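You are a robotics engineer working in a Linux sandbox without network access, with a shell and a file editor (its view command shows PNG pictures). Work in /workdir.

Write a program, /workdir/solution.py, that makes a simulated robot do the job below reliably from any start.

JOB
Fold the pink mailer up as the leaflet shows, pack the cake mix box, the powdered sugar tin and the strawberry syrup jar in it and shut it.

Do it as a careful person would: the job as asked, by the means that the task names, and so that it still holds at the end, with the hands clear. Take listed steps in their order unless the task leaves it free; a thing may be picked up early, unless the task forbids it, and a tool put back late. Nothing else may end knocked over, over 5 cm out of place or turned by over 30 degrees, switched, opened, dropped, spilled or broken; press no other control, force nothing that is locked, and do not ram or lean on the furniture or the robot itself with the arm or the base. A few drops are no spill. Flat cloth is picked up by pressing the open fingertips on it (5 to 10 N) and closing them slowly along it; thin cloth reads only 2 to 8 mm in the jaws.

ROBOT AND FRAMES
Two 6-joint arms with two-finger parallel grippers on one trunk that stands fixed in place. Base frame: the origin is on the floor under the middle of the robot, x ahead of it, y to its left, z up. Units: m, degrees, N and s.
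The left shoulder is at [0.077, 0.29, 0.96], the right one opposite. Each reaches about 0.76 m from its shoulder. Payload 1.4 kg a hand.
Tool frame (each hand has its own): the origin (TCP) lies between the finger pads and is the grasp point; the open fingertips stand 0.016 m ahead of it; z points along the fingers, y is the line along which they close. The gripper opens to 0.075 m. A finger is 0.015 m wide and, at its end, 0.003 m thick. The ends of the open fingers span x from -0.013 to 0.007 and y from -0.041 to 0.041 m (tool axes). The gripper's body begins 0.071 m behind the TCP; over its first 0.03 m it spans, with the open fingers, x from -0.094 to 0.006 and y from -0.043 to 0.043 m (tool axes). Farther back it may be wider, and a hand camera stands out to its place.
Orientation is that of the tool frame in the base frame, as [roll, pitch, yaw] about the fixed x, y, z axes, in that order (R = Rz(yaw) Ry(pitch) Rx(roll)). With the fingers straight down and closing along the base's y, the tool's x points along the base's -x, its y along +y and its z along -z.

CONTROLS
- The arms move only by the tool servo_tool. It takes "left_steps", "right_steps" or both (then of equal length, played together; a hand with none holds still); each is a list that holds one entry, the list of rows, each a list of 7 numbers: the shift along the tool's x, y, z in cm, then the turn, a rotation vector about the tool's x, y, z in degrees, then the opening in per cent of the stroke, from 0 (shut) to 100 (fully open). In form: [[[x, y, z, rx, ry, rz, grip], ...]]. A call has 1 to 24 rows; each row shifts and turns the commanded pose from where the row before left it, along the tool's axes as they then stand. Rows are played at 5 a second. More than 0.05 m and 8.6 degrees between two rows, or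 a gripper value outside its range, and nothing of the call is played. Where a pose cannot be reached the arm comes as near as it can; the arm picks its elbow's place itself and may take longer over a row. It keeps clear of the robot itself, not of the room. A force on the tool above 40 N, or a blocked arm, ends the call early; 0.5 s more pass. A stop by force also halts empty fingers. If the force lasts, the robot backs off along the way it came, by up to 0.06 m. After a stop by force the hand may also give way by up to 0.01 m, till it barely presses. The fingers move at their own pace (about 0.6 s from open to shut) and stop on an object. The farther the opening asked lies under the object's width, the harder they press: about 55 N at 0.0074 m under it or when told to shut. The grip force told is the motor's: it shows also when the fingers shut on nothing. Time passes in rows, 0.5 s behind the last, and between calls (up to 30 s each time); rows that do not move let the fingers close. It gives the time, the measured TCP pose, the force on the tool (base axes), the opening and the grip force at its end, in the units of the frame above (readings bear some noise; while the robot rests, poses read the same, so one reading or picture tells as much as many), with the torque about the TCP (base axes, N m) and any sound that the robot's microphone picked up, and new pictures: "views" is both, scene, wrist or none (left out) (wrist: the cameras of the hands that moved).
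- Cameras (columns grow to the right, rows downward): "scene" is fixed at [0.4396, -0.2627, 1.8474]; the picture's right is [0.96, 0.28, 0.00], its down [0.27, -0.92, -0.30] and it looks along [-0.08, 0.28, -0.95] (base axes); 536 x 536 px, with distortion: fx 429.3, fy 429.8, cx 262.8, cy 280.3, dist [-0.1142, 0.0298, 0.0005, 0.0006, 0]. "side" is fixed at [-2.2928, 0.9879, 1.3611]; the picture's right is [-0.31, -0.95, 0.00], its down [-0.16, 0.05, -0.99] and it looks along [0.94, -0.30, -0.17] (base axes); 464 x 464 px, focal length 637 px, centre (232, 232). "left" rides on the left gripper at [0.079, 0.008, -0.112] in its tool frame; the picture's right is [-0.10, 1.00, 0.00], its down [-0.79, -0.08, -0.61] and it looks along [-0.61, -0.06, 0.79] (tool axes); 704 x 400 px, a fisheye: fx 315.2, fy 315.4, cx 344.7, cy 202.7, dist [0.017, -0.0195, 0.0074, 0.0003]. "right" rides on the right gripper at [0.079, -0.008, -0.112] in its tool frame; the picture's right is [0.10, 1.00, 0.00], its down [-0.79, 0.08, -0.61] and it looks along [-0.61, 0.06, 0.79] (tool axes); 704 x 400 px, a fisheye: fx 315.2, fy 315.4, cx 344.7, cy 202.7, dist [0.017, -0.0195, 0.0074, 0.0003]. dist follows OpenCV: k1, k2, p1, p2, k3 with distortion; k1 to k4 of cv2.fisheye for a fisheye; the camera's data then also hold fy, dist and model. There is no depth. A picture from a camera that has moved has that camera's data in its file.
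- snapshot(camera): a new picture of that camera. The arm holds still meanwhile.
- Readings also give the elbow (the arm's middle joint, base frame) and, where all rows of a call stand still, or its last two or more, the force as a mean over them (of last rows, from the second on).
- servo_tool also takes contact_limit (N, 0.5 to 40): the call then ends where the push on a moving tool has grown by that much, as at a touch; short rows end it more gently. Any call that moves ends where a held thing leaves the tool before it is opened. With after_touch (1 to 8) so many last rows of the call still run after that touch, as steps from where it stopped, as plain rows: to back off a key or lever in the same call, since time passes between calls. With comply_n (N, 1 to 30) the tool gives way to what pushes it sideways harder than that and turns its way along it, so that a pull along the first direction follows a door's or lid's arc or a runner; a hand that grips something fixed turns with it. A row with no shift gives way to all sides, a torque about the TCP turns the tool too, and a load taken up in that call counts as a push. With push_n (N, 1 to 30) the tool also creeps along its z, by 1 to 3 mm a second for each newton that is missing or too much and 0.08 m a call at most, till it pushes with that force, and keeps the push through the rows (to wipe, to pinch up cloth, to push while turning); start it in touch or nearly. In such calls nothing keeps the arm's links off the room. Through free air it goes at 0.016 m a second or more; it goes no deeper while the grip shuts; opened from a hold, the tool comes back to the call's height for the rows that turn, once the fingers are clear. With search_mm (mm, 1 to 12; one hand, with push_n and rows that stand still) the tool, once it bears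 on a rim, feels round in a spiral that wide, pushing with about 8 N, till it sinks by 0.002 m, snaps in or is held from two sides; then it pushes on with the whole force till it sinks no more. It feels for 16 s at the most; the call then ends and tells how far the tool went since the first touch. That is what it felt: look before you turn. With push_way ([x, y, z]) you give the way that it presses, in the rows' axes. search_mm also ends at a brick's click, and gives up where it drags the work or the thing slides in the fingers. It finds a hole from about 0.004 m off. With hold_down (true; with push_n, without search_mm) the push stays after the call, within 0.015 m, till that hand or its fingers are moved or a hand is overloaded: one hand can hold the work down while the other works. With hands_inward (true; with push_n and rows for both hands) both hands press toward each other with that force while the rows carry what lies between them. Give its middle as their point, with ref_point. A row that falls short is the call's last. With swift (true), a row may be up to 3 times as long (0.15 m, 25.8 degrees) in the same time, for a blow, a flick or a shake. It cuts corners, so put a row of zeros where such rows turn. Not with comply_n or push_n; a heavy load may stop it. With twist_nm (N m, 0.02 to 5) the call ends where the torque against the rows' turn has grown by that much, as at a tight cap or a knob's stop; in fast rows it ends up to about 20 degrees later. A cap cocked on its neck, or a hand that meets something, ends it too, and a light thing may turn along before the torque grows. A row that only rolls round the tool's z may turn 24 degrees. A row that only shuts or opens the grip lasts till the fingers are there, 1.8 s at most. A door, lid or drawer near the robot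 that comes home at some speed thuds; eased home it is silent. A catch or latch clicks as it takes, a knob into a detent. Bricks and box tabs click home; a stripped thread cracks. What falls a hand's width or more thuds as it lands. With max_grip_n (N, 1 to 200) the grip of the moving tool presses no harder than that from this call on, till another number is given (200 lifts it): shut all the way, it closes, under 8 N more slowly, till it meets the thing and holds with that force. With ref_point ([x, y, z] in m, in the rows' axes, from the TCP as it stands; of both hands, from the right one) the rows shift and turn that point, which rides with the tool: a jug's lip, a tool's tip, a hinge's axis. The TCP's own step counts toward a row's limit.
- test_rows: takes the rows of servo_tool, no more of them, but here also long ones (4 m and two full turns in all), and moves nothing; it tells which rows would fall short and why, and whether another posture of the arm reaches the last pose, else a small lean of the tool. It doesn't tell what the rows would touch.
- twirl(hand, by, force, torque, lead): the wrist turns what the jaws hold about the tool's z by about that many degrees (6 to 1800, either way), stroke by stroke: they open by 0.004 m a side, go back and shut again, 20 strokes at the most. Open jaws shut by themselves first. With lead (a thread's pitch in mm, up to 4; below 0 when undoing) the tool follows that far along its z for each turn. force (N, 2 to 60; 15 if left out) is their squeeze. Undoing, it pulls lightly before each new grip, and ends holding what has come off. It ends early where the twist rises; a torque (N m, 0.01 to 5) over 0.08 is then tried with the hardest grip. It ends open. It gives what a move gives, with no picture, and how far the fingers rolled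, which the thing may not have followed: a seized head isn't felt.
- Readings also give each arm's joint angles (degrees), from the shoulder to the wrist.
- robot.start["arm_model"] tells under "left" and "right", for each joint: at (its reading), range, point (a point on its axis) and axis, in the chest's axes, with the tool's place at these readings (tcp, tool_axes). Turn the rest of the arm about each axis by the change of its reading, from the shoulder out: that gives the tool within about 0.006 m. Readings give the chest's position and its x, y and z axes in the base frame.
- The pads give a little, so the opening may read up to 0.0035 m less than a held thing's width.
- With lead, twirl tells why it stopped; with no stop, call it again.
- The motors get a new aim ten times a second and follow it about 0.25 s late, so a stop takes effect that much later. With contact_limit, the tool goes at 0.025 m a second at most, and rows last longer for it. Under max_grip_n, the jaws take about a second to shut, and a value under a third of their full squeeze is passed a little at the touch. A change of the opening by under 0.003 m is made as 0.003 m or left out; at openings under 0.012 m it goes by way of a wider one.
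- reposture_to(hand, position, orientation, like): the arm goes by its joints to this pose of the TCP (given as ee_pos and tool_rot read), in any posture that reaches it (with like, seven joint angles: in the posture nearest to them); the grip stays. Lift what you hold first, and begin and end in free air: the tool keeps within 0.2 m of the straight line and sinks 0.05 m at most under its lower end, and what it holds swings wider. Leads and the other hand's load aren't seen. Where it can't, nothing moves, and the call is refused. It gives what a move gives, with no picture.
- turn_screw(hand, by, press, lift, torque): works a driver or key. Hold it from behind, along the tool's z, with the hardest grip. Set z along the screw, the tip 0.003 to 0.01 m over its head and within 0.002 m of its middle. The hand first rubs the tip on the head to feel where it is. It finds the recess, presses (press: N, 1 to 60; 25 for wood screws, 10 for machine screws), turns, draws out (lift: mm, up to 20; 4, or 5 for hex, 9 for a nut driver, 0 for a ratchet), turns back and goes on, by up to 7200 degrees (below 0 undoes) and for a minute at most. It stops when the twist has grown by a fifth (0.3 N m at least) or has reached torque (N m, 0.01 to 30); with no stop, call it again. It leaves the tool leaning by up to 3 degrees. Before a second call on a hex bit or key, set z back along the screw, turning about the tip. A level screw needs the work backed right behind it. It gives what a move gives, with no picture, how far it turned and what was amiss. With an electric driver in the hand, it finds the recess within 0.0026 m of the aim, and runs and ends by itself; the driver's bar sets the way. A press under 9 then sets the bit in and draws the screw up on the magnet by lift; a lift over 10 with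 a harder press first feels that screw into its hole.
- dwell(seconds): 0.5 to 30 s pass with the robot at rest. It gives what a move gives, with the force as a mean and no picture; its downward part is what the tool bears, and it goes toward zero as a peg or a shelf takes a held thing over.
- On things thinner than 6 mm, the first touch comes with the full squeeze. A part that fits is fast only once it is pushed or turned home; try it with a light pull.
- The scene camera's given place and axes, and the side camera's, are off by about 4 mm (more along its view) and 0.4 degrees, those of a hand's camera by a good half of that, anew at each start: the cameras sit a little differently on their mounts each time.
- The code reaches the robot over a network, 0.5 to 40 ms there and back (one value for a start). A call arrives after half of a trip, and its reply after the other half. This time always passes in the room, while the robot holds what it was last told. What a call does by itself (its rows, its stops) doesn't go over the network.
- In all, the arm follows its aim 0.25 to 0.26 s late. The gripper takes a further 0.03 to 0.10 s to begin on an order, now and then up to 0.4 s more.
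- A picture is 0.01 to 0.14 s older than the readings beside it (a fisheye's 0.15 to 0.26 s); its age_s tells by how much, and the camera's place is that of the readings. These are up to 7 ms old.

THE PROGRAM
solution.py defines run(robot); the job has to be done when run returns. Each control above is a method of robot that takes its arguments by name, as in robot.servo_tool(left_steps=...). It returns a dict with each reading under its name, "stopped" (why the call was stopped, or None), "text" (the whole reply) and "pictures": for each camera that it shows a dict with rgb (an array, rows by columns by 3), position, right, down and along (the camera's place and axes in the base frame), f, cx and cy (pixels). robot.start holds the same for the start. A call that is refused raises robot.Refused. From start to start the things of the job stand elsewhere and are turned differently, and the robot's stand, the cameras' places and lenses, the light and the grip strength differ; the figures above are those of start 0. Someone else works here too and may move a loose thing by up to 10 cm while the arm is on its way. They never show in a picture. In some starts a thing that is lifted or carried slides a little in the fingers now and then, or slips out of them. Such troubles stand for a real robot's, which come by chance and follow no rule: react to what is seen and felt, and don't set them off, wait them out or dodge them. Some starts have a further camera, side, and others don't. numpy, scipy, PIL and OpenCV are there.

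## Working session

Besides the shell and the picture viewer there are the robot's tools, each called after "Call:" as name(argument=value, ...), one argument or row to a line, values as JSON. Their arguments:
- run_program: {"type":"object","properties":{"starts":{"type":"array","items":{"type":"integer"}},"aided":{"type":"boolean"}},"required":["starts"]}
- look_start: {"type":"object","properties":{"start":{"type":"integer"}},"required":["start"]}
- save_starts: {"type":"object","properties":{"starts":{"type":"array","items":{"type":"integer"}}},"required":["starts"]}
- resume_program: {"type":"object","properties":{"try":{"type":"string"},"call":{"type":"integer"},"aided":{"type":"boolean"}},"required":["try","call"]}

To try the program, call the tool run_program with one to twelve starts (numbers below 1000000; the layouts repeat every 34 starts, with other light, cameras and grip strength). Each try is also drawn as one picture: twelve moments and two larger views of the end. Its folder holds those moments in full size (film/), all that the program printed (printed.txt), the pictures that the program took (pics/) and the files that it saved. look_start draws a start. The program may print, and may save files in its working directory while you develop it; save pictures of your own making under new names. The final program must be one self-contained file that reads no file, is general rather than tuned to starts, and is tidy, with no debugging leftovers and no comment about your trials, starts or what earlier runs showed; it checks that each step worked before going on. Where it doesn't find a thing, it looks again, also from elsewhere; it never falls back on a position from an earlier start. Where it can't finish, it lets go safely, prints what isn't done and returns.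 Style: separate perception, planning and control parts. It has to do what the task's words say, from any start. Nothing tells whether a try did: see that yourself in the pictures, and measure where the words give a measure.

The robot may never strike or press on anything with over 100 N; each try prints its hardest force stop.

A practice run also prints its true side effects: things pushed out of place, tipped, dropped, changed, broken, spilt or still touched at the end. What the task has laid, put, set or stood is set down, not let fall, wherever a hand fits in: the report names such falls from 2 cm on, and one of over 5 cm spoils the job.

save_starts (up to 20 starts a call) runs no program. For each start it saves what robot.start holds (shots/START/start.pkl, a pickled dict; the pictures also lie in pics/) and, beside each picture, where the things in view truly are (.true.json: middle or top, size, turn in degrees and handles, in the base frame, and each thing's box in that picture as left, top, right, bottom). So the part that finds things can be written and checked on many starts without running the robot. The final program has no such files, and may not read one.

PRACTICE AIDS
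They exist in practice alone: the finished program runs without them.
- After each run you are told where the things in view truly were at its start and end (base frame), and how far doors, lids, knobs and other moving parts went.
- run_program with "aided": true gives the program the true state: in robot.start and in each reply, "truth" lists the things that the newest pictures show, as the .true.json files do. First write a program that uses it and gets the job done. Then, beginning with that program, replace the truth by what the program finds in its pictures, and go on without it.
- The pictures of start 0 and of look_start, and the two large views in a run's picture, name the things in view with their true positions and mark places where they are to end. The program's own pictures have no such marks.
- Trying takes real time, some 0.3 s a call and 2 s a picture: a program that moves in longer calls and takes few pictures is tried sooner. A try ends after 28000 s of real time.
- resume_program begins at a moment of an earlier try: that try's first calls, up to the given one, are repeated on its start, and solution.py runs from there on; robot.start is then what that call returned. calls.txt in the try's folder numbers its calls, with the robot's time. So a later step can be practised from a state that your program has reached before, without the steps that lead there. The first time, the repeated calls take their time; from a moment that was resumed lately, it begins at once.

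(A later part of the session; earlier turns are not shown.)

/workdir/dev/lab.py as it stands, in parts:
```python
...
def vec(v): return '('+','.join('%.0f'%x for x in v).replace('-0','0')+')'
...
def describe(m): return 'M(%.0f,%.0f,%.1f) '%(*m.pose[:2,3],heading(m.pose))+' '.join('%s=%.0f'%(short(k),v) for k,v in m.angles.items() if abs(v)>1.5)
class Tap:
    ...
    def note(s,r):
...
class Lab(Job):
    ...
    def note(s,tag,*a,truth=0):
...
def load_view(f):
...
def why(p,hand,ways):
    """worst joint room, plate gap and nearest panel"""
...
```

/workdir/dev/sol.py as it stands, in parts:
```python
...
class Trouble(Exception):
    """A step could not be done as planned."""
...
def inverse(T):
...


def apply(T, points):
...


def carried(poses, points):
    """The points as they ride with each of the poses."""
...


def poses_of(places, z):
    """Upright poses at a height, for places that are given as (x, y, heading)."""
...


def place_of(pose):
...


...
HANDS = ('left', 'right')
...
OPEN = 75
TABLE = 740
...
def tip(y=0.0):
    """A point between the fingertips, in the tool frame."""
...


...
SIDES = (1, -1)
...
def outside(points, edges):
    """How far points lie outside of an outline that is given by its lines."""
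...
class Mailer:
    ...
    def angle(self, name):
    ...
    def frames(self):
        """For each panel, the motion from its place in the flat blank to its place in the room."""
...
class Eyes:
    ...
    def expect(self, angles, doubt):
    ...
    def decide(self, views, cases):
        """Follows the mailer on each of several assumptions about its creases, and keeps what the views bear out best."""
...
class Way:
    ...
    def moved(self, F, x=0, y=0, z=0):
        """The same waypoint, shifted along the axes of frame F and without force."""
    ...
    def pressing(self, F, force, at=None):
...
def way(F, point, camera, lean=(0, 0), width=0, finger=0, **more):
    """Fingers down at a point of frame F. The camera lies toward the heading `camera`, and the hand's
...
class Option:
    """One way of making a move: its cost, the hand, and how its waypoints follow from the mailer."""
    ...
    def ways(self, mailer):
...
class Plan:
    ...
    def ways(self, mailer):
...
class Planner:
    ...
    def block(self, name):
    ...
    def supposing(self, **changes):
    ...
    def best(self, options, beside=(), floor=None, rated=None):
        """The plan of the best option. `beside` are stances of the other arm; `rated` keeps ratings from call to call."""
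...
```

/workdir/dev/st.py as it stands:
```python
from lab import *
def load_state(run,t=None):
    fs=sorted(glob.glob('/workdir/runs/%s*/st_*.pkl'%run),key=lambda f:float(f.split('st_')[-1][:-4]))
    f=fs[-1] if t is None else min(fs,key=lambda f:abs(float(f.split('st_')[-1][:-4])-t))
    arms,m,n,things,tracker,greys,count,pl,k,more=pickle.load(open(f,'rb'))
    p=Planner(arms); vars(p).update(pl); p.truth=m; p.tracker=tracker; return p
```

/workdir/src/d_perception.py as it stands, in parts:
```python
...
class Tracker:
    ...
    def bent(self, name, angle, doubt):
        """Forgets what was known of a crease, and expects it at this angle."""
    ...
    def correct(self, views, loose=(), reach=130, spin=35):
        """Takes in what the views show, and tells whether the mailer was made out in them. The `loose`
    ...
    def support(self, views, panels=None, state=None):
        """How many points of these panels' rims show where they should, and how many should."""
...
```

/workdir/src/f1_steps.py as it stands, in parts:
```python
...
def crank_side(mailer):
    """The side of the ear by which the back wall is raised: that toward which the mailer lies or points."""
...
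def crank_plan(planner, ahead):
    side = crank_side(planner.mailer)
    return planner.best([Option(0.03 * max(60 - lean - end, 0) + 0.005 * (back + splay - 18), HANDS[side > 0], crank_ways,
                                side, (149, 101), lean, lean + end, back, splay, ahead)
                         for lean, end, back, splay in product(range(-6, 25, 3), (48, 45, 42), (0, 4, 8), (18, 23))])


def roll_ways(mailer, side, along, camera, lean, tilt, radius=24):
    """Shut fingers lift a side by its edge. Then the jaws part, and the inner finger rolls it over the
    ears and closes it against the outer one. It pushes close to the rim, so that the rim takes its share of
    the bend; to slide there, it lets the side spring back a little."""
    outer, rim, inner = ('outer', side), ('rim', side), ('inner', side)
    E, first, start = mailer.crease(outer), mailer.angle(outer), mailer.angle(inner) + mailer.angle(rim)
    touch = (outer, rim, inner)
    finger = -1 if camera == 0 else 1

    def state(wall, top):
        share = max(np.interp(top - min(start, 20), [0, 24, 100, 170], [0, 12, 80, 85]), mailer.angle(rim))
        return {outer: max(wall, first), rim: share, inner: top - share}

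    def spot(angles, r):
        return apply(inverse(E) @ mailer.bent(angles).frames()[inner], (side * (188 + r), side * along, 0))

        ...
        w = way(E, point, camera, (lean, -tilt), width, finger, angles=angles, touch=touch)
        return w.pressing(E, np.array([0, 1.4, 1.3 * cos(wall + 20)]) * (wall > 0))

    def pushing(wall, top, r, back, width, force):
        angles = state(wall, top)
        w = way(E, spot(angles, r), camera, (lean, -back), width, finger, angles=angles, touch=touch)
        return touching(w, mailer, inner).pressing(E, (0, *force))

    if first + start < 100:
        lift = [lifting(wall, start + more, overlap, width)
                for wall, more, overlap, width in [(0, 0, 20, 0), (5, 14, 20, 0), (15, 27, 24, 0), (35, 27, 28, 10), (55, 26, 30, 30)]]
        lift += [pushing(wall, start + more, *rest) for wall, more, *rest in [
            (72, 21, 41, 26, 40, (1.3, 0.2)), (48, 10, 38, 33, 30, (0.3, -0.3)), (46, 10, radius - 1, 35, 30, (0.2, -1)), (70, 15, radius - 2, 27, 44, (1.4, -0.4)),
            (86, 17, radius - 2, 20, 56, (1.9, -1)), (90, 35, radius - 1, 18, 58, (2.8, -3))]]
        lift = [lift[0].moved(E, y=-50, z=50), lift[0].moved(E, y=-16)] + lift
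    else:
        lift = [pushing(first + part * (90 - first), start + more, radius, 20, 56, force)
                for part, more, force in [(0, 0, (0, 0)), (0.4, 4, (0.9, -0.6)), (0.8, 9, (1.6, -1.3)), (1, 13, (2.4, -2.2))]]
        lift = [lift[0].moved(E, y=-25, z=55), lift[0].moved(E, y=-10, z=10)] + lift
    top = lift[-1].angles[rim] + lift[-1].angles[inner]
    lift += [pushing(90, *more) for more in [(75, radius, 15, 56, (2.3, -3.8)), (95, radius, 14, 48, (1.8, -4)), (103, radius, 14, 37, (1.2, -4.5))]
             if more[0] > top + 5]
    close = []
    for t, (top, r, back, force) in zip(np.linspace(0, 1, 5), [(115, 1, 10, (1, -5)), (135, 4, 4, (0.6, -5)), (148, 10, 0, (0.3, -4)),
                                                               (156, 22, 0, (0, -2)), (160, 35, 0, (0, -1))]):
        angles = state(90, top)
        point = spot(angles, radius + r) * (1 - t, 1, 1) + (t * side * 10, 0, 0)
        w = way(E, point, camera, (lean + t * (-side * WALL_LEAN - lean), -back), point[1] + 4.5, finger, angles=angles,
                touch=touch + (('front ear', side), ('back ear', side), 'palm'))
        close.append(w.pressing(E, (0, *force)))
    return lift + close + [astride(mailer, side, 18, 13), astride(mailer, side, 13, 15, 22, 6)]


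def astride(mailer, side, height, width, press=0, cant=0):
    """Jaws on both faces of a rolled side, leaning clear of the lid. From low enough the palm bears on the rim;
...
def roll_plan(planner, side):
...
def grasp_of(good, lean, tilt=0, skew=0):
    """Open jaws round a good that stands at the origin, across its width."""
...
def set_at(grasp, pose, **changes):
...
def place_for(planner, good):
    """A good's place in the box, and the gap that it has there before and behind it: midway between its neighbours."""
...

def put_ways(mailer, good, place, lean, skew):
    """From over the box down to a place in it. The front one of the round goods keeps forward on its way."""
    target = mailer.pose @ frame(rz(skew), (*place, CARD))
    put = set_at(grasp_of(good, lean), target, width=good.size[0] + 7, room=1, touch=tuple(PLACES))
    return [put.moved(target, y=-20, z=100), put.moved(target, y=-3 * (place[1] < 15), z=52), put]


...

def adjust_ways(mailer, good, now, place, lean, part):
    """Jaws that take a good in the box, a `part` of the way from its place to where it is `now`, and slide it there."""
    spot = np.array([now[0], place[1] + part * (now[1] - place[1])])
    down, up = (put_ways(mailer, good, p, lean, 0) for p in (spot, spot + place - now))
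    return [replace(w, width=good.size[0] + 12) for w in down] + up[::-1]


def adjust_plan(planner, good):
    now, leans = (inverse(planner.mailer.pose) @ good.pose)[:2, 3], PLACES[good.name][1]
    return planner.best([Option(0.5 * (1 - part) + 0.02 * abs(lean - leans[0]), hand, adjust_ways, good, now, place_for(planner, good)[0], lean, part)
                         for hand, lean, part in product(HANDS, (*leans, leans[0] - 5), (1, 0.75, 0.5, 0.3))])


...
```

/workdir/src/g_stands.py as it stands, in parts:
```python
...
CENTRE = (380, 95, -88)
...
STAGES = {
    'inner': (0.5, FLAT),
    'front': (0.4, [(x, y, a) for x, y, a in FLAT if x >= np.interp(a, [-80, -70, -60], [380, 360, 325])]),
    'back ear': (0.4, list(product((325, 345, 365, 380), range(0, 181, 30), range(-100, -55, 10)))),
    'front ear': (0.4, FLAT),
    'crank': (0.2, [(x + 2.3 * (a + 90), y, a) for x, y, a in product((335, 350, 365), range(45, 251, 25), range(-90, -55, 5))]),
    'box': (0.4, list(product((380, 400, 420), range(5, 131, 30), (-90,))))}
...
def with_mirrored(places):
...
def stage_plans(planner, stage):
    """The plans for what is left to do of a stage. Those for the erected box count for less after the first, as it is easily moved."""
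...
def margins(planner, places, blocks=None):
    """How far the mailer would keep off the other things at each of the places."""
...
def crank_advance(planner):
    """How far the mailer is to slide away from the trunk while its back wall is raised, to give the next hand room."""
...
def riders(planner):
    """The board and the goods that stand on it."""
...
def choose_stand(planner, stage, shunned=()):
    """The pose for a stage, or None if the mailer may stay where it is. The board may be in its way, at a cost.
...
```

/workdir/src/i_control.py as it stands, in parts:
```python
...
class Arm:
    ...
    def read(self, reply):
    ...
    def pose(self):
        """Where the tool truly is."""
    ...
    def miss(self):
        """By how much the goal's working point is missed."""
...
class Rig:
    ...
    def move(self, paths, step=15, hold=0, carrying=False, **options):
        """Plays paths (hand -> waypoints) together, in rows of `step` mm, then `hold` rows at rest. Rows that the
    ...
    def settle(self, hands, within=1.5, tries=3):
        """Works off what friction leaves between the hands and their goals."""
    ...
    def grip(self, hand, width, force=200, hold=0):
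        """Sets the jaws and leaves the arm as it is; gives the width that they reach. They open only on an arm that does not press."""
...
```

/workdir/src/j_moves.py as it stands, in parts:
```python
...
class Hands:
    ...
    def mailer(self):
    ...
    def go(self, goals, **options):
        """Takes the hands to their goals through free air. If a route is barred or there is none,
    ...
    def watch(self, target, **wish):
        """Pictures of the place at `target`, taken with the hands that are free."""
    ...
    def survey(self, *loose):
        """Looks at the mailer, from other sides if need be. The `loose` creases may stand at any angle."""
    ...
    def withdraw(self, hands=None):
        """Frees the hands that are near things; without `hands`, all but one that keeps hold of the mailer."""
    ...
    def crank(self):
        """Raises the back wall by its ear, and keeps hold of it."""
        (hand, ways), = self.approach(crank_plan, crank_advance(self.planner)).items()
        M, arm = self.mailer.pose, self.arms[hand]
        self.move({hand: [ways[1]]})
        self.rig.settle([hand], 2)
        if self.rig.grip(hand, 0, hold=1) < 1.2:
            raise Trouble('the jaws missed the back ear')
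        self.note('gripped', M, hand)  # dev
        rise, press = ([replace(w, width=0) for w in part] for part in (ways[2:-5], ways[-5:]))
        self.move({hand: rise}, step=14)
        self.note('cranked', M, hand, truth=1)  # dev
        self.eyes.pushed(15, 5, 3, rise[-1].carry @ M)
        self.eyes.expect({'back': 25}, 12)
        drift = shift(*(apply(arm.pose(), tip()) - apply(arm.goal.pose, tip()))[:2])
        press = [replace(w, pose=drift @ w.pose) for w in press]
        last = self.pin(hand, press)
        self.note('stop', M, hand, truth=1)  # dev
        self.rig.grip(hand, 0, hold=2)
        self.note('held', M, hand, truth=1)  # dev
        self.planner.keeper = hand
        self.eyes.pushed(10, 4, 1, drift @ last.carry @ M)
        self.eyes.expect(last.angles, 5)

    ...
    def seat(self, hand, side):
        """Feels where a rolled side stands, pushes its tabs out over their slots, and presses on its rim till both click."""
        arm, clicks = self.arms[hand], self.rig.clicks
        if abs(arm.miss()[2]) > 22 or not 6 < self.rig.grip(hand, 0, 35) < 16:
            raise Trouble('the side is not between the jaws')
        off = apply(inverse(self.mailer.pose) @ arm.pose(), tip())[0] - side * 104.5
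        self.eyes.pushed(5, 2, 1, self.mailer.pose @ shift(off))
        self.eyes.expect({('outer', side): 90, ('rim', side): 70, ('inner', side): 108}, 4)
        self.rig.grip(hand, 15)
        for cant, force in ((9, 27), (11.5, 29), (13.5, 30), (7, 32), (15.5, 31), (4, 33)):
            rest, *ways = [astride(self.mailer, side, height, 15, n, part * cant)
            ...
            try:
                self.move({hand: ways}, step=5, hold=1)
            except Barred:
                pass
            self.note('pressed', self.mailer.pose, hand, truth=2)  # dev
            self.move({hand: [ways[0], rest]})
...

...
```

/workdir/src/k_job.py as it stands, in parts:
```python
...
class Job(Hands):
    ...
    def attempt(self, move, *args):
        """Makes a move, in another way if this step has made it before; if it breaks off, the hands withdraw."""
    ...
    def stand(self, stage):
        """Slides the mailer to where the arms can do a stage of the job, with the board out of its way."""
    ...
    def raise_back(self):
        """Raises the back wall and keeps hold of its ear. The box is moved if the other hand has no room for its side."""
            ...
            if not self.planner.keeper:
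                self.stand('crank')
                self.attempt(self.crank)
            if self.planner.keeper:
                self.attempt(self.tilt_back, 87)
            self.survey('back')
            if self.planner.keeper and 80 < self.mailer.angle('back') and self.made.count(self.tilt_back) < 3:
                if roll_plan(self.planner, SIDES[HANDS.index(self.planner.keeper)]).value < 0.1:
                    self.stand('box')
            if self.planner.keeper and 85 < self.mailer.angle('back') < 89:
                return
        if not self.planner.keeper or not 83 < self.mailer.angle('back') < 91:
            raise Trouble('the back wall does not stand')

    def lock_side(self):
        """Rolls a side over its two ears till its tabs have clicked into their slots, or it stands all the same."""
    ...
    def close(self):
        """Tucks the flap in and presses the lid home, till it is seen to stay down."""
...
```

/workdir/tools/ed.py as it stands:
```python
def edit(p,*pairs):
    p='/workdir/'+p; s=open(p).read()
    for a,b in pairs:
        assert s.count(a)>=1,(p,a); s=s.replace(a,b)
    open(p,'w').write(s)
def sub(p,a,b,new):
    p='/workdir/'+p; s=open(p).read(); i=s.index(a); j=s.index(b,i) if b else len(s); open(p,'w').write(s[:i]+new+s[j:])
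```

```bash
cd /workdir; cat > /tmp/e3.py <<'EOF'
from ed import *
edit('src/f1_steps.py',
('''    """Shut fingers lift a side by its edge. Then the jaws part, and the inner finger rolls it over the
    ears and closes it against the outer one. It pushes close to the rim, so that the rim takes its share of
    the bend; to slide there, it lets the side spring back a little."""
''','''    """Shut fingers lift a side by its edge. Then the jaws part, and the inner finger rolls it over the
    ears and closes it against the outer one. It pushes close to the rim, so that the rim takes its share of
    the bend; to slide there, it lets the side spring back a little. A side that is already bent far is first
    raised by the outer finger alone, as its inner wall would else drag the ears along."""
'''),
('''    if first + start < 100:
''','''    def raising(wall, height, back, width, force):
        point = apply(inverse(E) @ mailer.bent({outer: wall}).frames()[outer], (side * (108.2 + height), side * along, 0))
        return way(E, point, camera, (lean, -back), width, -finger, angles={outer: wall, rim: mailer.angle(rim), inner: mailer.angle(inner)},
                   touch=touch).pressing(E, (0, force, 0))

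    if first + start < 100:
'''),
('''    else:
        lift = [pushing(first + part''','''    elif start > 85:
        lift = [raising(first + part * (90 - first), *rest)
                for part, *rest in [(0, 56, tilt, OPEN, 0), (0.4, 56, tilt - 4, OPEN, 0.9), (0.8, 56, 24, 70, 1.6), (1, 56, 20, 60, 2.4), (1, 59, 14, 30, 2.4)]]
        lift = [lift[0].moved(E, y=-40, z=60), lift[0].moved(E, y=-9)] + lift
    else:
        lift = [pushing(first + part'''),
('''             if more[0] > top + 5]
''','''             if more[0] > top + 5 and start <= 85]
'''),
('''    spot = np.array([now[0], place[1] + part * (now[1] - place[1])])
''','''    spot = np.array([now[0] + np.clip(place[0] - now[0], -4, 4), place[1] + part * (now[1] - place[1])])
'''),
('''    down, up = (put_ways(mailer, good, p, lean, 0) for p in (spot, spot + place - now))
''','''    down, up = (put_ways(mailer, good, p, lean, 0) for p in (spot, (place[0], spot[1] + place[1] - now[1])))
'''))
edit('src/g_stands.py',("'crank': (0.2,","'crank': (0.33,"))
edit('src/j_moves.py',
('''        self.move({hand: [ways[1]]})
        self.rig.settle([hand], 2)
        hold = self.arms[holder].goal
''','''        self.move({hand: [ways[1].moved(M, z=12)]})
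        self.move({hand: [ways[1]]}, step=4)
        self.rig.settle([hand], 2)
        hold = self.arms[holder].goal
'''),
('''        if abs(arm.miss()[2]) > 22 or not 6 < self.rig.grip(hand, 0, 35) < 16:
            raise Trouble('the side is not between the jaws')
''','''        if abs(arm.miss()[2]) > 22 or not 6 < self.rig.grip(hand, 0, 35) < 26:
            raise Trouble('the side is not between the jaws')
        for cant in (-8, -12):
            if arm.width > 15:
                self.move({hand: [astride(self.mailer, side, 18, 0, 0, turn) for turn in (cant, 0)]}, step=6, hold=1)
                self.note('rocked', self.mailer.pose, hand, truth=2)  # dev
        if arm.width > 17:
            raise Trouble('the side does not close')
'''),
('''                self.move({hand: ways}, step=5, hold=1)
            except Barred:
                pass
''','''                self.move({hand: ways}, step=5, hold=1)
            except Stopped as stop:
                print(f"{self.rig.reply['t']:.0f} s: a press on the rim ended early: {stop}")
'''),
('''        """Feels where a rolled side stands, pushes its tabs out over their slots, and presses on its rim till both click."""
''','''        """Feels where a rolled side stands, pushes its tabs out over their slots, and presses on its rim till both click.
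        If the tabs stand on the floor before the side has closed, the squeezing jaws rock till they slip on."""
'''))
EOF
PYTHONPATH=tools python3 /tmp/e3.py; cat > /tmp/t9.py <<'EOF'
import sys; sys.path.insert(0,'/workdir/dev')
from st import *
for run,t in (('106_start319',640),('106_start326',750),('106_start326',783),('106_start326',815)):
    p=load_state(run,t); m=p.mailer; print(run,[round(m.angle((n,1))) for n in('outer','rim','inner')],p.keeper)
    pl=roll_plan(p,1); print('%.2f'%pl.value,pl.options[0].args)
    W=pl.ways(m)['right']
    for w in W[:9]:
        T=inverse(m.pose)@w.pose; print('  ',vec(apply(T,tip(w.width,1))),vec(apply(T,tip(w.width,-1))),'%.0f'%w.width,vec(w.force@m.pose[:3,:3]))
    print(why(p,'right',W))
p=load_state('106_start327',600); print('adjust',adjust_plan(p,p.block('cake')).value)
p=load_state('106_start331',654); print(vec(place_of(p.mailer.pose)),[pl.value for pl in stage_plans(p,'crank')]); s=choose_stand(p,'crank'); print(s is not None and vec(place_of(s)))
v,tr,m=load_view('/workdir/runs/106_start331/v_109r.pkl'); print(describe(m))
for case in({'back':87},{'back':45},{'back':20}):
    t2=deepcopy(tr)
    for k,a in case.items(): t2.bent(k,a,8)
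    ok=t2.correct([v]); f,d=t2.support([v]); print(case,ok,f,d,f-.55*d,describe(t2.mailer()))
EOF
grep -n "^def tip" -A4 src/*.py; OMP_NUM_THREADS=1 python3 /tmp/t9.py
```

```text
src/b_robot.py:86:def tip(y=0.0):
src/b_robot.py-87-    """A point between the fingertips, in the tool frame."""
src/b_robot.py-88-    return np.array([-3, y, 16.])
src/b_robot.py-89-
src/b_robot.py-90-
106_start319 [49, 31, 77] left
0.22 (1, -12, 180, -32, 35)Traceback (most recent call last):
  File "/tmp/t9.py", line 8, in <module>
    T=inverse(m.pose)@w.pose; print('  ',vec(apply(T,tip(w.width,1))),vec(apply(T,tip(w.width,-1))),'%.0f'%w.width,vec(w.force@m.pose[:3,:3]))
                                                     ~~~^^^^^^^^^^^
TypeError: tip() takes from 0 to 1 positional arguments but 2 were given
```

```bash
cd /workdir; sed -i 's/tip(w.width,1)/tip(w.width\/2)/; s/tip(w.width,-1)/tip(-w.width\/2)/' /tmp/t9.py; OMP_NUM_THREADS=1 python3 /tmp/t9.py
```

```text
106_start319 [49, 31, 77] left
0.22 (1, -12, 180, -32, 35)
   (124,-24,143) (186,-12,103) 75 (0,0,0)
   (93,-24,83) (155,-12,43) 75 (0,0,0)
   (84,-24,83) (146,-12,43) 75 (0,0,0)
   (68,-23,88) (133,-12,52) 75 (-1,0,0)
   (54,-20,84) (118,-12,57) 70 (-2,0,0)
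   (53,-18,77) (110,-12,57) 60 (-2,0,0)
   (81,-14,67) (110,-12,60) 30 (-2,0,0)
   (78,-12,67) (112,-10,61) 34 (-1,0,-5)
   (81,-7,57) (113,-6,55) 32 (-1,0,-5)
1[ 12r.frea:[3,37,16]] 4[ 11r.frea:[3,-35,16]] 5[ 3r.frea:[3,-30,16]] 6[ 3r.frea:[3,-15,16]]
106_start326 [50, 34, 70] left
0.19 (1, -12, 180, -32, 35)
   (123,-24,144) (185,-12,104) 75 (0,0,0)
   (92,-24,84) (154,-12,44) 75 (0,0,0)
   (83,-24,84) (145,-12,44) 75 (0,0,0)
   (68,-23,89) (132,-12,52) 75 (-1,0,0)
   (53,-20,84) (117,-12,57) 70 (-2,0,0)
   (53,-18,77) (110,-12,57) 60 (-2,0,0)
   (81,-14,67) (110,-12,60) 30 (-2,0,0)
   (78,-12,67) (112,-10,61) 34 (-1,0,-5)
   (81,-7,57) (113,-6,55) 32 (-1,0,-5)
4[ 10r.frea:[3,-35,16]] 5[ 3r.frea:[3,-30,16]] 6[ 3r.frea:[3,-15,16]] 13[ 12r.ri:[5,0,-62]]
106_start326 [50, 35, 69] left
0.18 (1, 0, 180, -32, 35)
   (124,-12,144) (185,0,103) 75 (0,0,0)
   (93,-12,84) (154,0,43) 75 (0,0,0)
   (84,-12,84) (145,0,43) 75 (0,0,0)
   (68,-11,89) (132,0,52) 75 (-1,0,0)
   (53,-8,84) (118,0,57) 70 (-2,0,0)
   (53,-6,77) (110,0,57) 60 (-2,0,0)
   (81,-2,67) (110,0,60) 30 (-2,0,0)
   (78,0,67) (112,2,61) 34 (-1,0,-5)
   (81,3,57) (113,3,55) 32 (-1,0,-5)
4[ 9r.baea:[-9,-35,16]] 5[ 2r.baea:[-9,-30,16]] 6[ 3r.frea:[3,-15,16]]
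106_start326 [50, 35, 69] left
0.18 (1, 0, 180, -32, 35)
   (124,-12,144) (185,0,103) 75 (0,0,0)
   (93,-12,84) (154,0,43) 75 (0,0,0)
   (84,-12,84) (145,0,43) 75 (0,0,0)
   (68,-11,89) (132,0,52) 75 (-1,0,0)
   (53,-8,84) (118,0,57) 70 (-2,0,0)
   (53,-6,77) (110,0,57) 60 (-2,0,0)
   (81,-2,67) (110,0,60) 30 (-2,0,0)
   (78,0,67) (112,2,61) 34 (-1,0,-5)
   (81,3,57) (113,3,55) 32 (-1,0,-5)
4[ 9r.baea:[-9,-35,16]] 5[ 2r.baea:[-9,-30,16]] 6[ 3r.frea:[3,-15,16]]
adjust -0.6
(332,181,-89) [np.float64(0.07434991986407935), np.float64(0.95153506717083)]
False
M(326,209,-108.2) ba=38 r.baea=91 fr=84 r.frea=94 r.in=19 l.baea=83 l.frea=91 l.in=18
{'back': 87} False 6 162 -83.10000000000001 M(398,184,-89.5) fr=86 ba=87 r.frea=95 r.baea=91 r.ri=-3 r.in=20 l.frea=93 l.baea=67 l.ou=2 l.in=19
{'back': 45} True 156 160 68.0 M(326,214,-107.6) fr=84 ba=38 r.frea=95 r.baea=92 r.ou=4 r.ri=-3 r.in=20 l.frea=93 l.baea=70 l.ou=2 l.in=19
{'back': 20} True 156 160 68.0 M(326,214,-107.5) fr=84 ba=38 r.frea=95 r.baea=92 r.ou=4 r.ri=-3 r.in=20 l.frea=93 l.baea=70 l.ou=2 l.in=19
```

```bash
cd /workdir; cat > /tmp/e4.py <<'EOF'
from ed import *
edit('src/f1_steps.py',
('''        return way(E, point, camera, (lean, -back), width, -finger, angles={outer: wall, rim: mailer.angle(rim), inner: mailer.angle(inner)},
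                   touch=touch).pressing(E, (0, force, 0))
''','''        angles = {outer: wall, rim: mailer.angle(rim), inner: mailer.angle(inner)}
        return way(E, point, camera, (lean, -back), width, -finger, angles=angles, touch=touch + ears).pressing(E, (0, force, 0))
'''),
('''    touch = (outer, rim, inner)
    finger =''','''    touch, ears = (outer, rim, inner), (('front ear', side), ('back ear', side))
    finger ='''),
('''                touch=touch + (('front ear', side), ('back ear', side), 'palm'))
        close.append''','''                touch=(*touch, *ears, 'palm'))
        close.append'''))
EOF
PYTHONPATH=tools python3 /tmp/e4.py; cat > /tmp/t10.py <<'EOF'
import sys; sys.path.insert(0,'/workdir/dev')
from st import *
for run,t in (('106_start319',640),('106_start326',750)):
    p=load_state(run,t); pl=roll_plan(p,1); print('%.2f'%pl.value,pl.options[0].args, why(p,'right',pl.ways(p.mailer)['right']))
p=load_state('106_start327',600); g=p.block('cake'); now=(inverse(p.mailer.pose)@g.pose)[:2,3]
for hand in HANDS:
  for lean in (26,32):
    for part in (1,.5): print(hand,lean,part,why(p,hand,adjust_ways(p.mailer,g,now,place_for(p,g)[0],lean,part)))
p=load_state('106_start331',654); 
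places=with_mirrored([CENTRE]+STAGES['crank'][1]); here=place_of(p.mailer.pose); board=riders(p); W=np.array([1,1,3])
fixed=margins(p,places,[b for b in p.blocks if b not in board]); mb=margins(p,places,board)
pressed=np.array(list(product((-1,1),(-1,1),[0])))*(110,70,0); dr=np.maximum(outside(carried(poses_of(places,TABLE),pressed),p.table).max(1),0)/100
c=[np.interp(fixed,[-100,5,30],[3,.15,0]),np.interp(mb,[-100,-50,4,10,35],[2,.6,.35,.15,0]),cdist(places*W,with_mirrored([CENTRE])*W).min(1)/1200,np.linalg.norm((places-here)*W,axis=1)/2000,dr]
tot=sum(c)+.1
for k in np.argsort(tot)[:8]:
    q=p.supposing(mailer=replace(p.mailer,pose=poses_of([places[k]],TABLE)[0])); print(vec(places[k]),*['%.2f'%x[k] for x in c],'| %.2f'%tot[k],['%.2f'%pl.value for pl in stage_plans(q,'crank')])
EOF
OMP_NUM_THREADS=1 python3 /tmp/t10.py
```

```text
1.00 (1, 0, 180, -32, 35) 
0.99 (1, 0, 180, -32, 35) 13[ 12r.ri:[5,0,-62]]
left 26 1 2[ -2l.in:[3,62,-48]] 3[ 5l.ri:[3,63,-58]]
left 26 0.5 2[ -2l.in:[3,62,-48]] 3[ 3fl:B15] 4[ 7li:[-94,-47,-62]]
left 32 1 2[ -2l.in:[3,62,-48]] 3[ 4l.in:[3,63,-58]]
left 32 0.5 2[ -2l.in:[3,62,-48]] 3[ 4l.in:[3,63,-58]]
right 26 1 2[ -2l.in:[3,62,-48]] 3[ 5l.ri:[3,63,-58]]
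right 26 0.5 2[ -2l.in:[3,62,-48]] 3[ 3li:[-94,-63,-62]] 4[ 7li:[-94,-47,-62]]
right 32 1 2[ -2l.in:[3,62,-48]] 3[ 4l.in:[3,63,-58]]
right 32 0.5 2[ -2l.in:[3,62,-48]] 3[ 4l.in:[3,63,-58]]
(335,120,-90) 0.00 0.49 0.04 0.03 0.00 | 0.66 ['0.45', '0.95']
(335,145,-90) 0.06 0.43 0.06 0.02 0.00 | 0.67 ['0.31', '0.95']
(335,170,-90) 0.15 0.37 0.07 0.01 0.00 | 0.70 ['0.07', '0.95']
(335,95,-90) 0.00 0.54 0.04 0.04 0.00 | 0.73 ['0.45', '0.95']
(346,120,-85) 0.03 0.53 0.04 0.03 0.00 | 0.73 ['0.43', '0.95']
(370,120,-75) 0.11 0.45 0.04 0.04 0.00 | 0.74 ['-0.50', '0.95']
(370,95,-75) 0.02 0.54 0.03 0.05 0.00 | 0.75 ['-0.57', '0.95']
(381,95,-70) 0.08 0.47 0.05 0.06 0.00 | 0.76 ['-0.60', '0.48']
```

```bash
cd /workdir; cat > /tmp/e5.py <<'EOF'
from ed import *
edit('src/f1_steps.py',
('''def put_ways(mailer, good, place, lean, skew):''','''def put_ways(mailer, good, place, lean, skew, tilt=0):'''),
('''    put = set_at(grasp_of(good, lean), target, width''','''    put = set_at(grasp_of(good, lean, tilt), target, width'''),
('''def adjust_ways(mailer, good, now, place, lean, part):''','''def adjust_ways(mailer, good, now, place, lean, tilt, part):'''),
('''    spot = np.array([now[0] + np.clip(place[0] - now[0], -4, 4), place[1] + part * (now[1] - place[1])])
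''','''    spot = np.array([now[0], place[1] + part * (now[1] - place[1])])
'''),
('''    down, up = (put_ways(mailer, good, p, lean, 0) for p in (spot, (place[0], spot[1] + place[1] - now[1])))
''','''    down, up = (put_ways(mailer, good, p, lean, 0, tilt) for p in (spot, spot + place - now))
'''),
('''    return planner.best([Option(0.5 * (1 - part) + 0.02 * abs(lean - leans[0]), hand, adjust_ways, good, now, place_for(planner, good)[0], lean, part)
                         for hand, lean, part in product(HANDS, (*leans, leans[0] - 5), (1, 0.75, 0.5, 0.3))])
''','''    place, tilts = place_for(planner, good)[0], -np.sign(now[0]) * np.array([0, 5, 9, 13])
    return planner.best([Option(0.5 * (1 - part) + 0.02 * abs(lean - leans[0]) + 0.03 * abs(tilt), hand, adjust_ways, good, now, place, lean, tilt, part)
                         for hand, lean, tilt, part in product(HANDS, (*leans, leans[0] - 5), tilts, (1, 0.75, 0.5, 0.3))])
'''),
('''    side = crank_side(planner.mailer)
    return planner.best([Option(0.03 * max(60 - lean - end, 0) + 0.005 * (back + splay - 18), HANDS[side > 0], crank_ways,
                                side, (149, 101), lean, lean + end, back, splay, ahead)
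''','''    """The farther the wall has risen before its ear is let pivot, the less likely the ear is to jam."""
    side, first = crank_side(planner.mailer), planner.mailer.angle('back')
    return planner.best([Option(np.interp(first + lean + end, [36, 51, 54, 60], [1, 0.75, 0.18, 0]) + 0.005 * (back + splay - 18), HANDS[side > 0],
                                crank_ways, side, (149, 101), lean, min(lean + end, 72 - first), back, splay, ahead)
'''))
edit('src/k_job.py',
('''            if self.planner.keeper:
                self.attempt(self.tilt_back, 87)
            self.survey('back')
            if self.planner.keeper and 80 <''','''            if self.planner.keeper:
                self.attempt(self.tilt_back, 87)
                self.eyes.decide(self.watch(apply(self.mailer.pose, (0, 15, 25))), [{'back': angle} for angle in (self.mailer.angle('back'), 60, 40)])
            if self.planner.keeper and self.mailer.angle('back') < 70:
                self.shunned.append(start)
                self.withdraw(HANDS)
                self.eyes.expect({'back': 15}, 15)
            self.survey('back')
            if self.planner.keeper and 80 <'''),
('''                self.stand('crank')
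                self.attempt(self.crank)
''','''                self.stand('crank')
                start = place_of(self.mailer.pose)
                self.attempt(self.crank)
'''))
EOF
PYTHONPATH=tools python3 /tmp/e5.py; sed -n '/def raise_back/,/def lock_side/p' src/k_job.py; sed -n '/    def correct/,/^def /p' src/d_perception.py | head -70; grep -n "def bent" -A12 src/d_perception.py
```

```text
    def raise_back(self):
        """Raises the back wall and keeps hold of its ear. The box is moved if the other hand has no room for its side."""
        for _ in range(4):
            if not self.planner.keeper:
                self.stand('crank')
                start = place_of(self.mailer.pose)
                self.attempt(self.crank)
            if self.planner.keeper:
                self.attempt(self.tilt_back, 87)
                self.eyes.decide(self.watch(apply(self.mailer.pose, (0, 15, 25))), [{'back': angle} for angle in (self.mailer.angle('back'), 60, 40)])
            if self.planner.keeper and self.mailer.angle('back') < 70:
                self.shunned.append(start)
                self.withdraw(HANDS)
                self.eyes.expect({'back': 15}, 15)
            self.survey('back')
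            if self.planner.keeper and 80 < self.mailer.angle('back') and self.made.count(self.tilt_back) < 3:
                if roll_plan(self.planner, SIDES[HANDS.index(self.planner.keeper)]).value < 0.1:
                    self.stand('box')
            if self.planner.keeper and 85 < self.mailer.angle('back') < 89:
                return
        if not self.planner.keeper or not 83 < self.mailer.angle('back') < 91:
            raise Trouble('the back wall does not stand')

    def lock_side(self):
    def correct(self, views, loose=(), reach=130, spin=35):
        """Takes in what the views show, and tells whether the mailer was made out in them. The `loose`
        creases may stand at any angle; if need be, the mailer is sought up to `reach` and `spin` away."""
        for view in views:
            k = np.arange(len(self.cov))[self.ERRORS[view.arm.hand]]
            self.cov[k, k] += ARM_DRIFT ** 2
        results = []
        for attempt in range(7):
            prior, cov = self.state.copy(), self.cov.copy()
            guess = self.random.multivariate_normal(prior, cov * (attempt > 0))
            if attempt % 2:
                guess = prior = self.search(views[attempt // 2:][:1] or views, reach, spin)
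                cov[:3, :3] += np.diag([25, 25, 6]) ** 2
            state, after = self.fit(views, guess, prior, cov)
            for name in [*loose, *self.doubtful(views, state)]:
                k, angle = 2 + NAMES.index(name), self.scan(views, name, state)
                found, due = self.support(views, family(name), np.r_[state[:k], angle, state[k + 1:]])
                if abs(angle - state[k]) > 5 and (name in loose or found > max(0.7 * due, self.support(views, family(name), state)[0] + 8)):
                    state[k] = prior[k] = angle
                    cov[k, k] += 4 ** 2
                    state, after = self.fit(views, state, prior, cov)
            found, due = np.transpose([self.support([view], None, state) for view in views])
            found = found * (np.linalg.norm(state[:2] - self.state[:2]) < 1.4 * reach)
            results.append(((found - 0.55 * due).sum() - 10 * (attempt % 2), ((found + 8) / (due + 8)).min(), found.sum(), state, after))
            _, share, count, state, after = max(results, key=lambda r: r[0])
            if count > 40 and share > (0.85 if attempt < 2 else 0.75):
                break
        if count > 30 and share > 0.62:
            self.state, self.cov = state, after
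            return True
        return False

    def support(self, views, panels=None, state=None):
        """How many points of these panels' rims show where they should, and how many should."""
        found = np.concatenate([self.outline(view, panels, state).found() for view in views])
        return found.sum(), len(found)

    def doubtful(self, views, state):
        """The creases whose panels do not show where they should, while most of the mailer does."""
        outlines = [self.outline(view, None, state) for view in views]
        panel, found = np.concatenate([o.panel for o in outlines]), np.concatenate([o.found() for o in outlines])
        return [name for k, name in enumerate(NAMES) if k and name not in self.locked and (panel == k).sum() >= 10 and
                found[panel == k].mean() < 0.45 < found.mean()]

    def scan(self, views, name, state):
        """The angle of a crease at which most of its panels' edges show, all else being as in `state`.
        Edges that other panels account for tell nothing."""
        k, panels, angles = 2 + NAMES.index(name), family(name), np.arange(-80, 181, 3.)
        scores = -0.12 * np.minimum(np.abs(angles - self.state[k]), 25) - 0.02 * np.abs(angles - self.state[k])
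        for view in views:
            frames, camera = np.array(list(self.mailer(state).frames().values())), self.camera(view, state)
            others = view.project(apply(inverse(camera), rim_points(frames)[~np.isin(RIM_PANEL, panels)]))
            for i, angle in enumerate(angles):
                outline = self.outline(view, panels, np.r_[state[:k], angle, state[k + 1:]])
                found = outline.found()
                scores[i] += 0.6 * (cdist(outline.at[found], others).min(1) > 6).sum() - 0.4 * (~found).sum()
        return angles[np.argmax(scores)]

    def search(self, views, reach, spin):
        """The state in which the mailer best covers what is pink, up to `reach` and `spin` from where it was."""
        mailer = self.mailer()
        frames = np.array(list(mailer.frames().values()))
        grid = np.array(list(product(range(-300, 301, 24), range(-180, 381, 24), [0])), float)
        card = np.vstack([apply(F, grid[outside(grid, lines) < -4]) for F, lines in zip(frames, EDGES)])
        table = apply(mailer.pose, grid)
        table = table[cdist(table, card).min(1) < 60]
        marks = []
        for view in views:
            bare = np.isinf(cast(frames, self.camera(view)[:3, 3], table).min(0))
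            signs = np.r_[np.ones(len(card)), -np.ones(bare.sum()) * 0.7]
279:    def bent(self, name, angle, doubt):
280-        """Forgets what was known of a crease, and expects it at this angle."""
281-        k = 2 + NAMES.index(name)
282-        self.cov[k] = self.cov[:, k] = 0
283-        self.state[k], self.cov[k, k] = angle, doubt ** 2
284-
285-    def lock(self, names):
286-        """These creases stand square for good."""
287-        for name in names:
288-            self.bent(name, 90, 0.3)
289-            self.locked.add(name)
290-
291-    def anchor(self):
```

```bash
cd /workdir; cat > /tmp/e6.py <<'EOF'
from ed import *
import re
s=open('src/k_job.py').read()
a=s.index('    def raise_back(self):'); b=s.index('    def lock_side(self):')
s=s[:a]+'''    def raise_back(self):
        """Raises the back wall and keeps hold of its ear. The box is moved if the other hand has no room for its side."""
        for _ in range(5):
            if not self.planner.keeper:
                self.crank_up()
            if self.planner.keeper:
                self.attempt(self.tilt_back, 87)
            self.survey('back')
            if self.planner.keeper and 80 < self.mailer.angle('back') and self.made.count(self.tilt_back) < 3:
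                if roll_plan(self.planner, SIDES[HANDS.index(self.planner.keeper)]).value < 0.1:
                    self.stand('box')
            if self.planner.keeper and 85 < self.mailer.angle('back') < 89:
                return
        if not self.planner.keeper or not 83 < self.mailer.angle('back') < 91:
            raise Trouble('the back wall does not stand')

    def crank_up(self):
        """Cranks the back wall up and looks how far it has got. If it has stuck on the way, the hand lets go."""
        self.stand('crank')
        start = place_of(self.mailer.pose)
        self.attempt(self.crank)
        if self.planner.keeper:
            views = self.watch(apply(self.mailer.pose, (0, 15, 25)))
            self.eyes.decide(views, [{'back': angle} for angle in (self.mailer.angle('back'), 62, 42)])
            if self.mailer.angle('back') < 70:
                self.shunned.append(start)
                self.withdraw(HANDS)
                self.eyes.expect({'back': max(self.mailer.angle('back') - 30, 5)}, 12)

'''+s[b:]
open('src/k_job.py','w').write(s)
edit('src/e_eyes.py',('''        results = []
        for angles in cases:
''','''        if not views:
            return
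        results = []
        for angles in cases:
'''))
EOF
PYTHONPATH=tools python3 /tmp/e6.py; cat > dev/pre_fail.py <<'EOF'
# provoke own failures: first crank is let go half way, first roll is let go before seating, second side is over-bent
import types
_pin,_seat,_rw=s.pin,s.seat,roll_ways
s.count={'pin':0,'seat':0}
def pin(hand,ways,s=s,_pin=_pin):
    s.count['pin']+=1
    if s.count['pin']==1 and s.mode&1: print('PROVOKED pin'); return ways[-1]
    return _pin(hand,ways)
def seat(hand,side,s=s,_seat=_seat,_rw=_rw):
    s.count['seat']+=1
    if s.count['seat']==1:
        print('PROVOKED seat'); raise Trouble('provoked')
    _seat(hand,side)
    _rw.__defaults__=(19,)
s.pin,s.seat=pin,seat
s.mode=int(abs(s.robot.start['left_ee_pos'][0])*1e4)%2
EOF
tools/exp "stop=11,probe=1,pre=open('/workdir/dev/pre_fail.py').read()"; cat > /tmp/t11.py <<'EOF'
import sys; sys.path.insert(0,'/workdir/dev')
from st import *
p=load_state('106_start327',600); pl=adjust_plan(p,p.block('cake')); print('adjust',pl.value,pl.options and pl.options[0].args[3:])
p=load_state('106_start331',654); s=choose_stand(p,'crank'); print(s is not None and vec(place_of(s)))
for first in(0,8,16,28):
  q=p.supposing(mailer=Mailer(poses_of([(335,120,-90)],TABLE)[0],{**p.mailer.angles,'back':first}),blocks=[]); pl=crank_plan(q,crank_advance(q)); print(first,pl.value,pl.options and pl.options[0].args)
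EOF
OMP_NUM_THREADS=1 python3 /tmp/t11.py
```

```text
adjust 0.73 (26, np.float64(9.0), 1)
(335,120,-90)
0 0.478932863960398 (-1, (149, 101), 21, 66, 0, 23, np.float64(60.0))
8 0.5192774269278855 (-1, (149, 101), 18, 63, 0, 23, np.float64(60.0))
16 0.5188785535477857 (-1, (149, 101), 9, 54, 0, 23, np.float64(60.0))
28 0.5188785535477811 (-1, (149, 101), -3, 42, 0, 23, np.float64(60.0))
```

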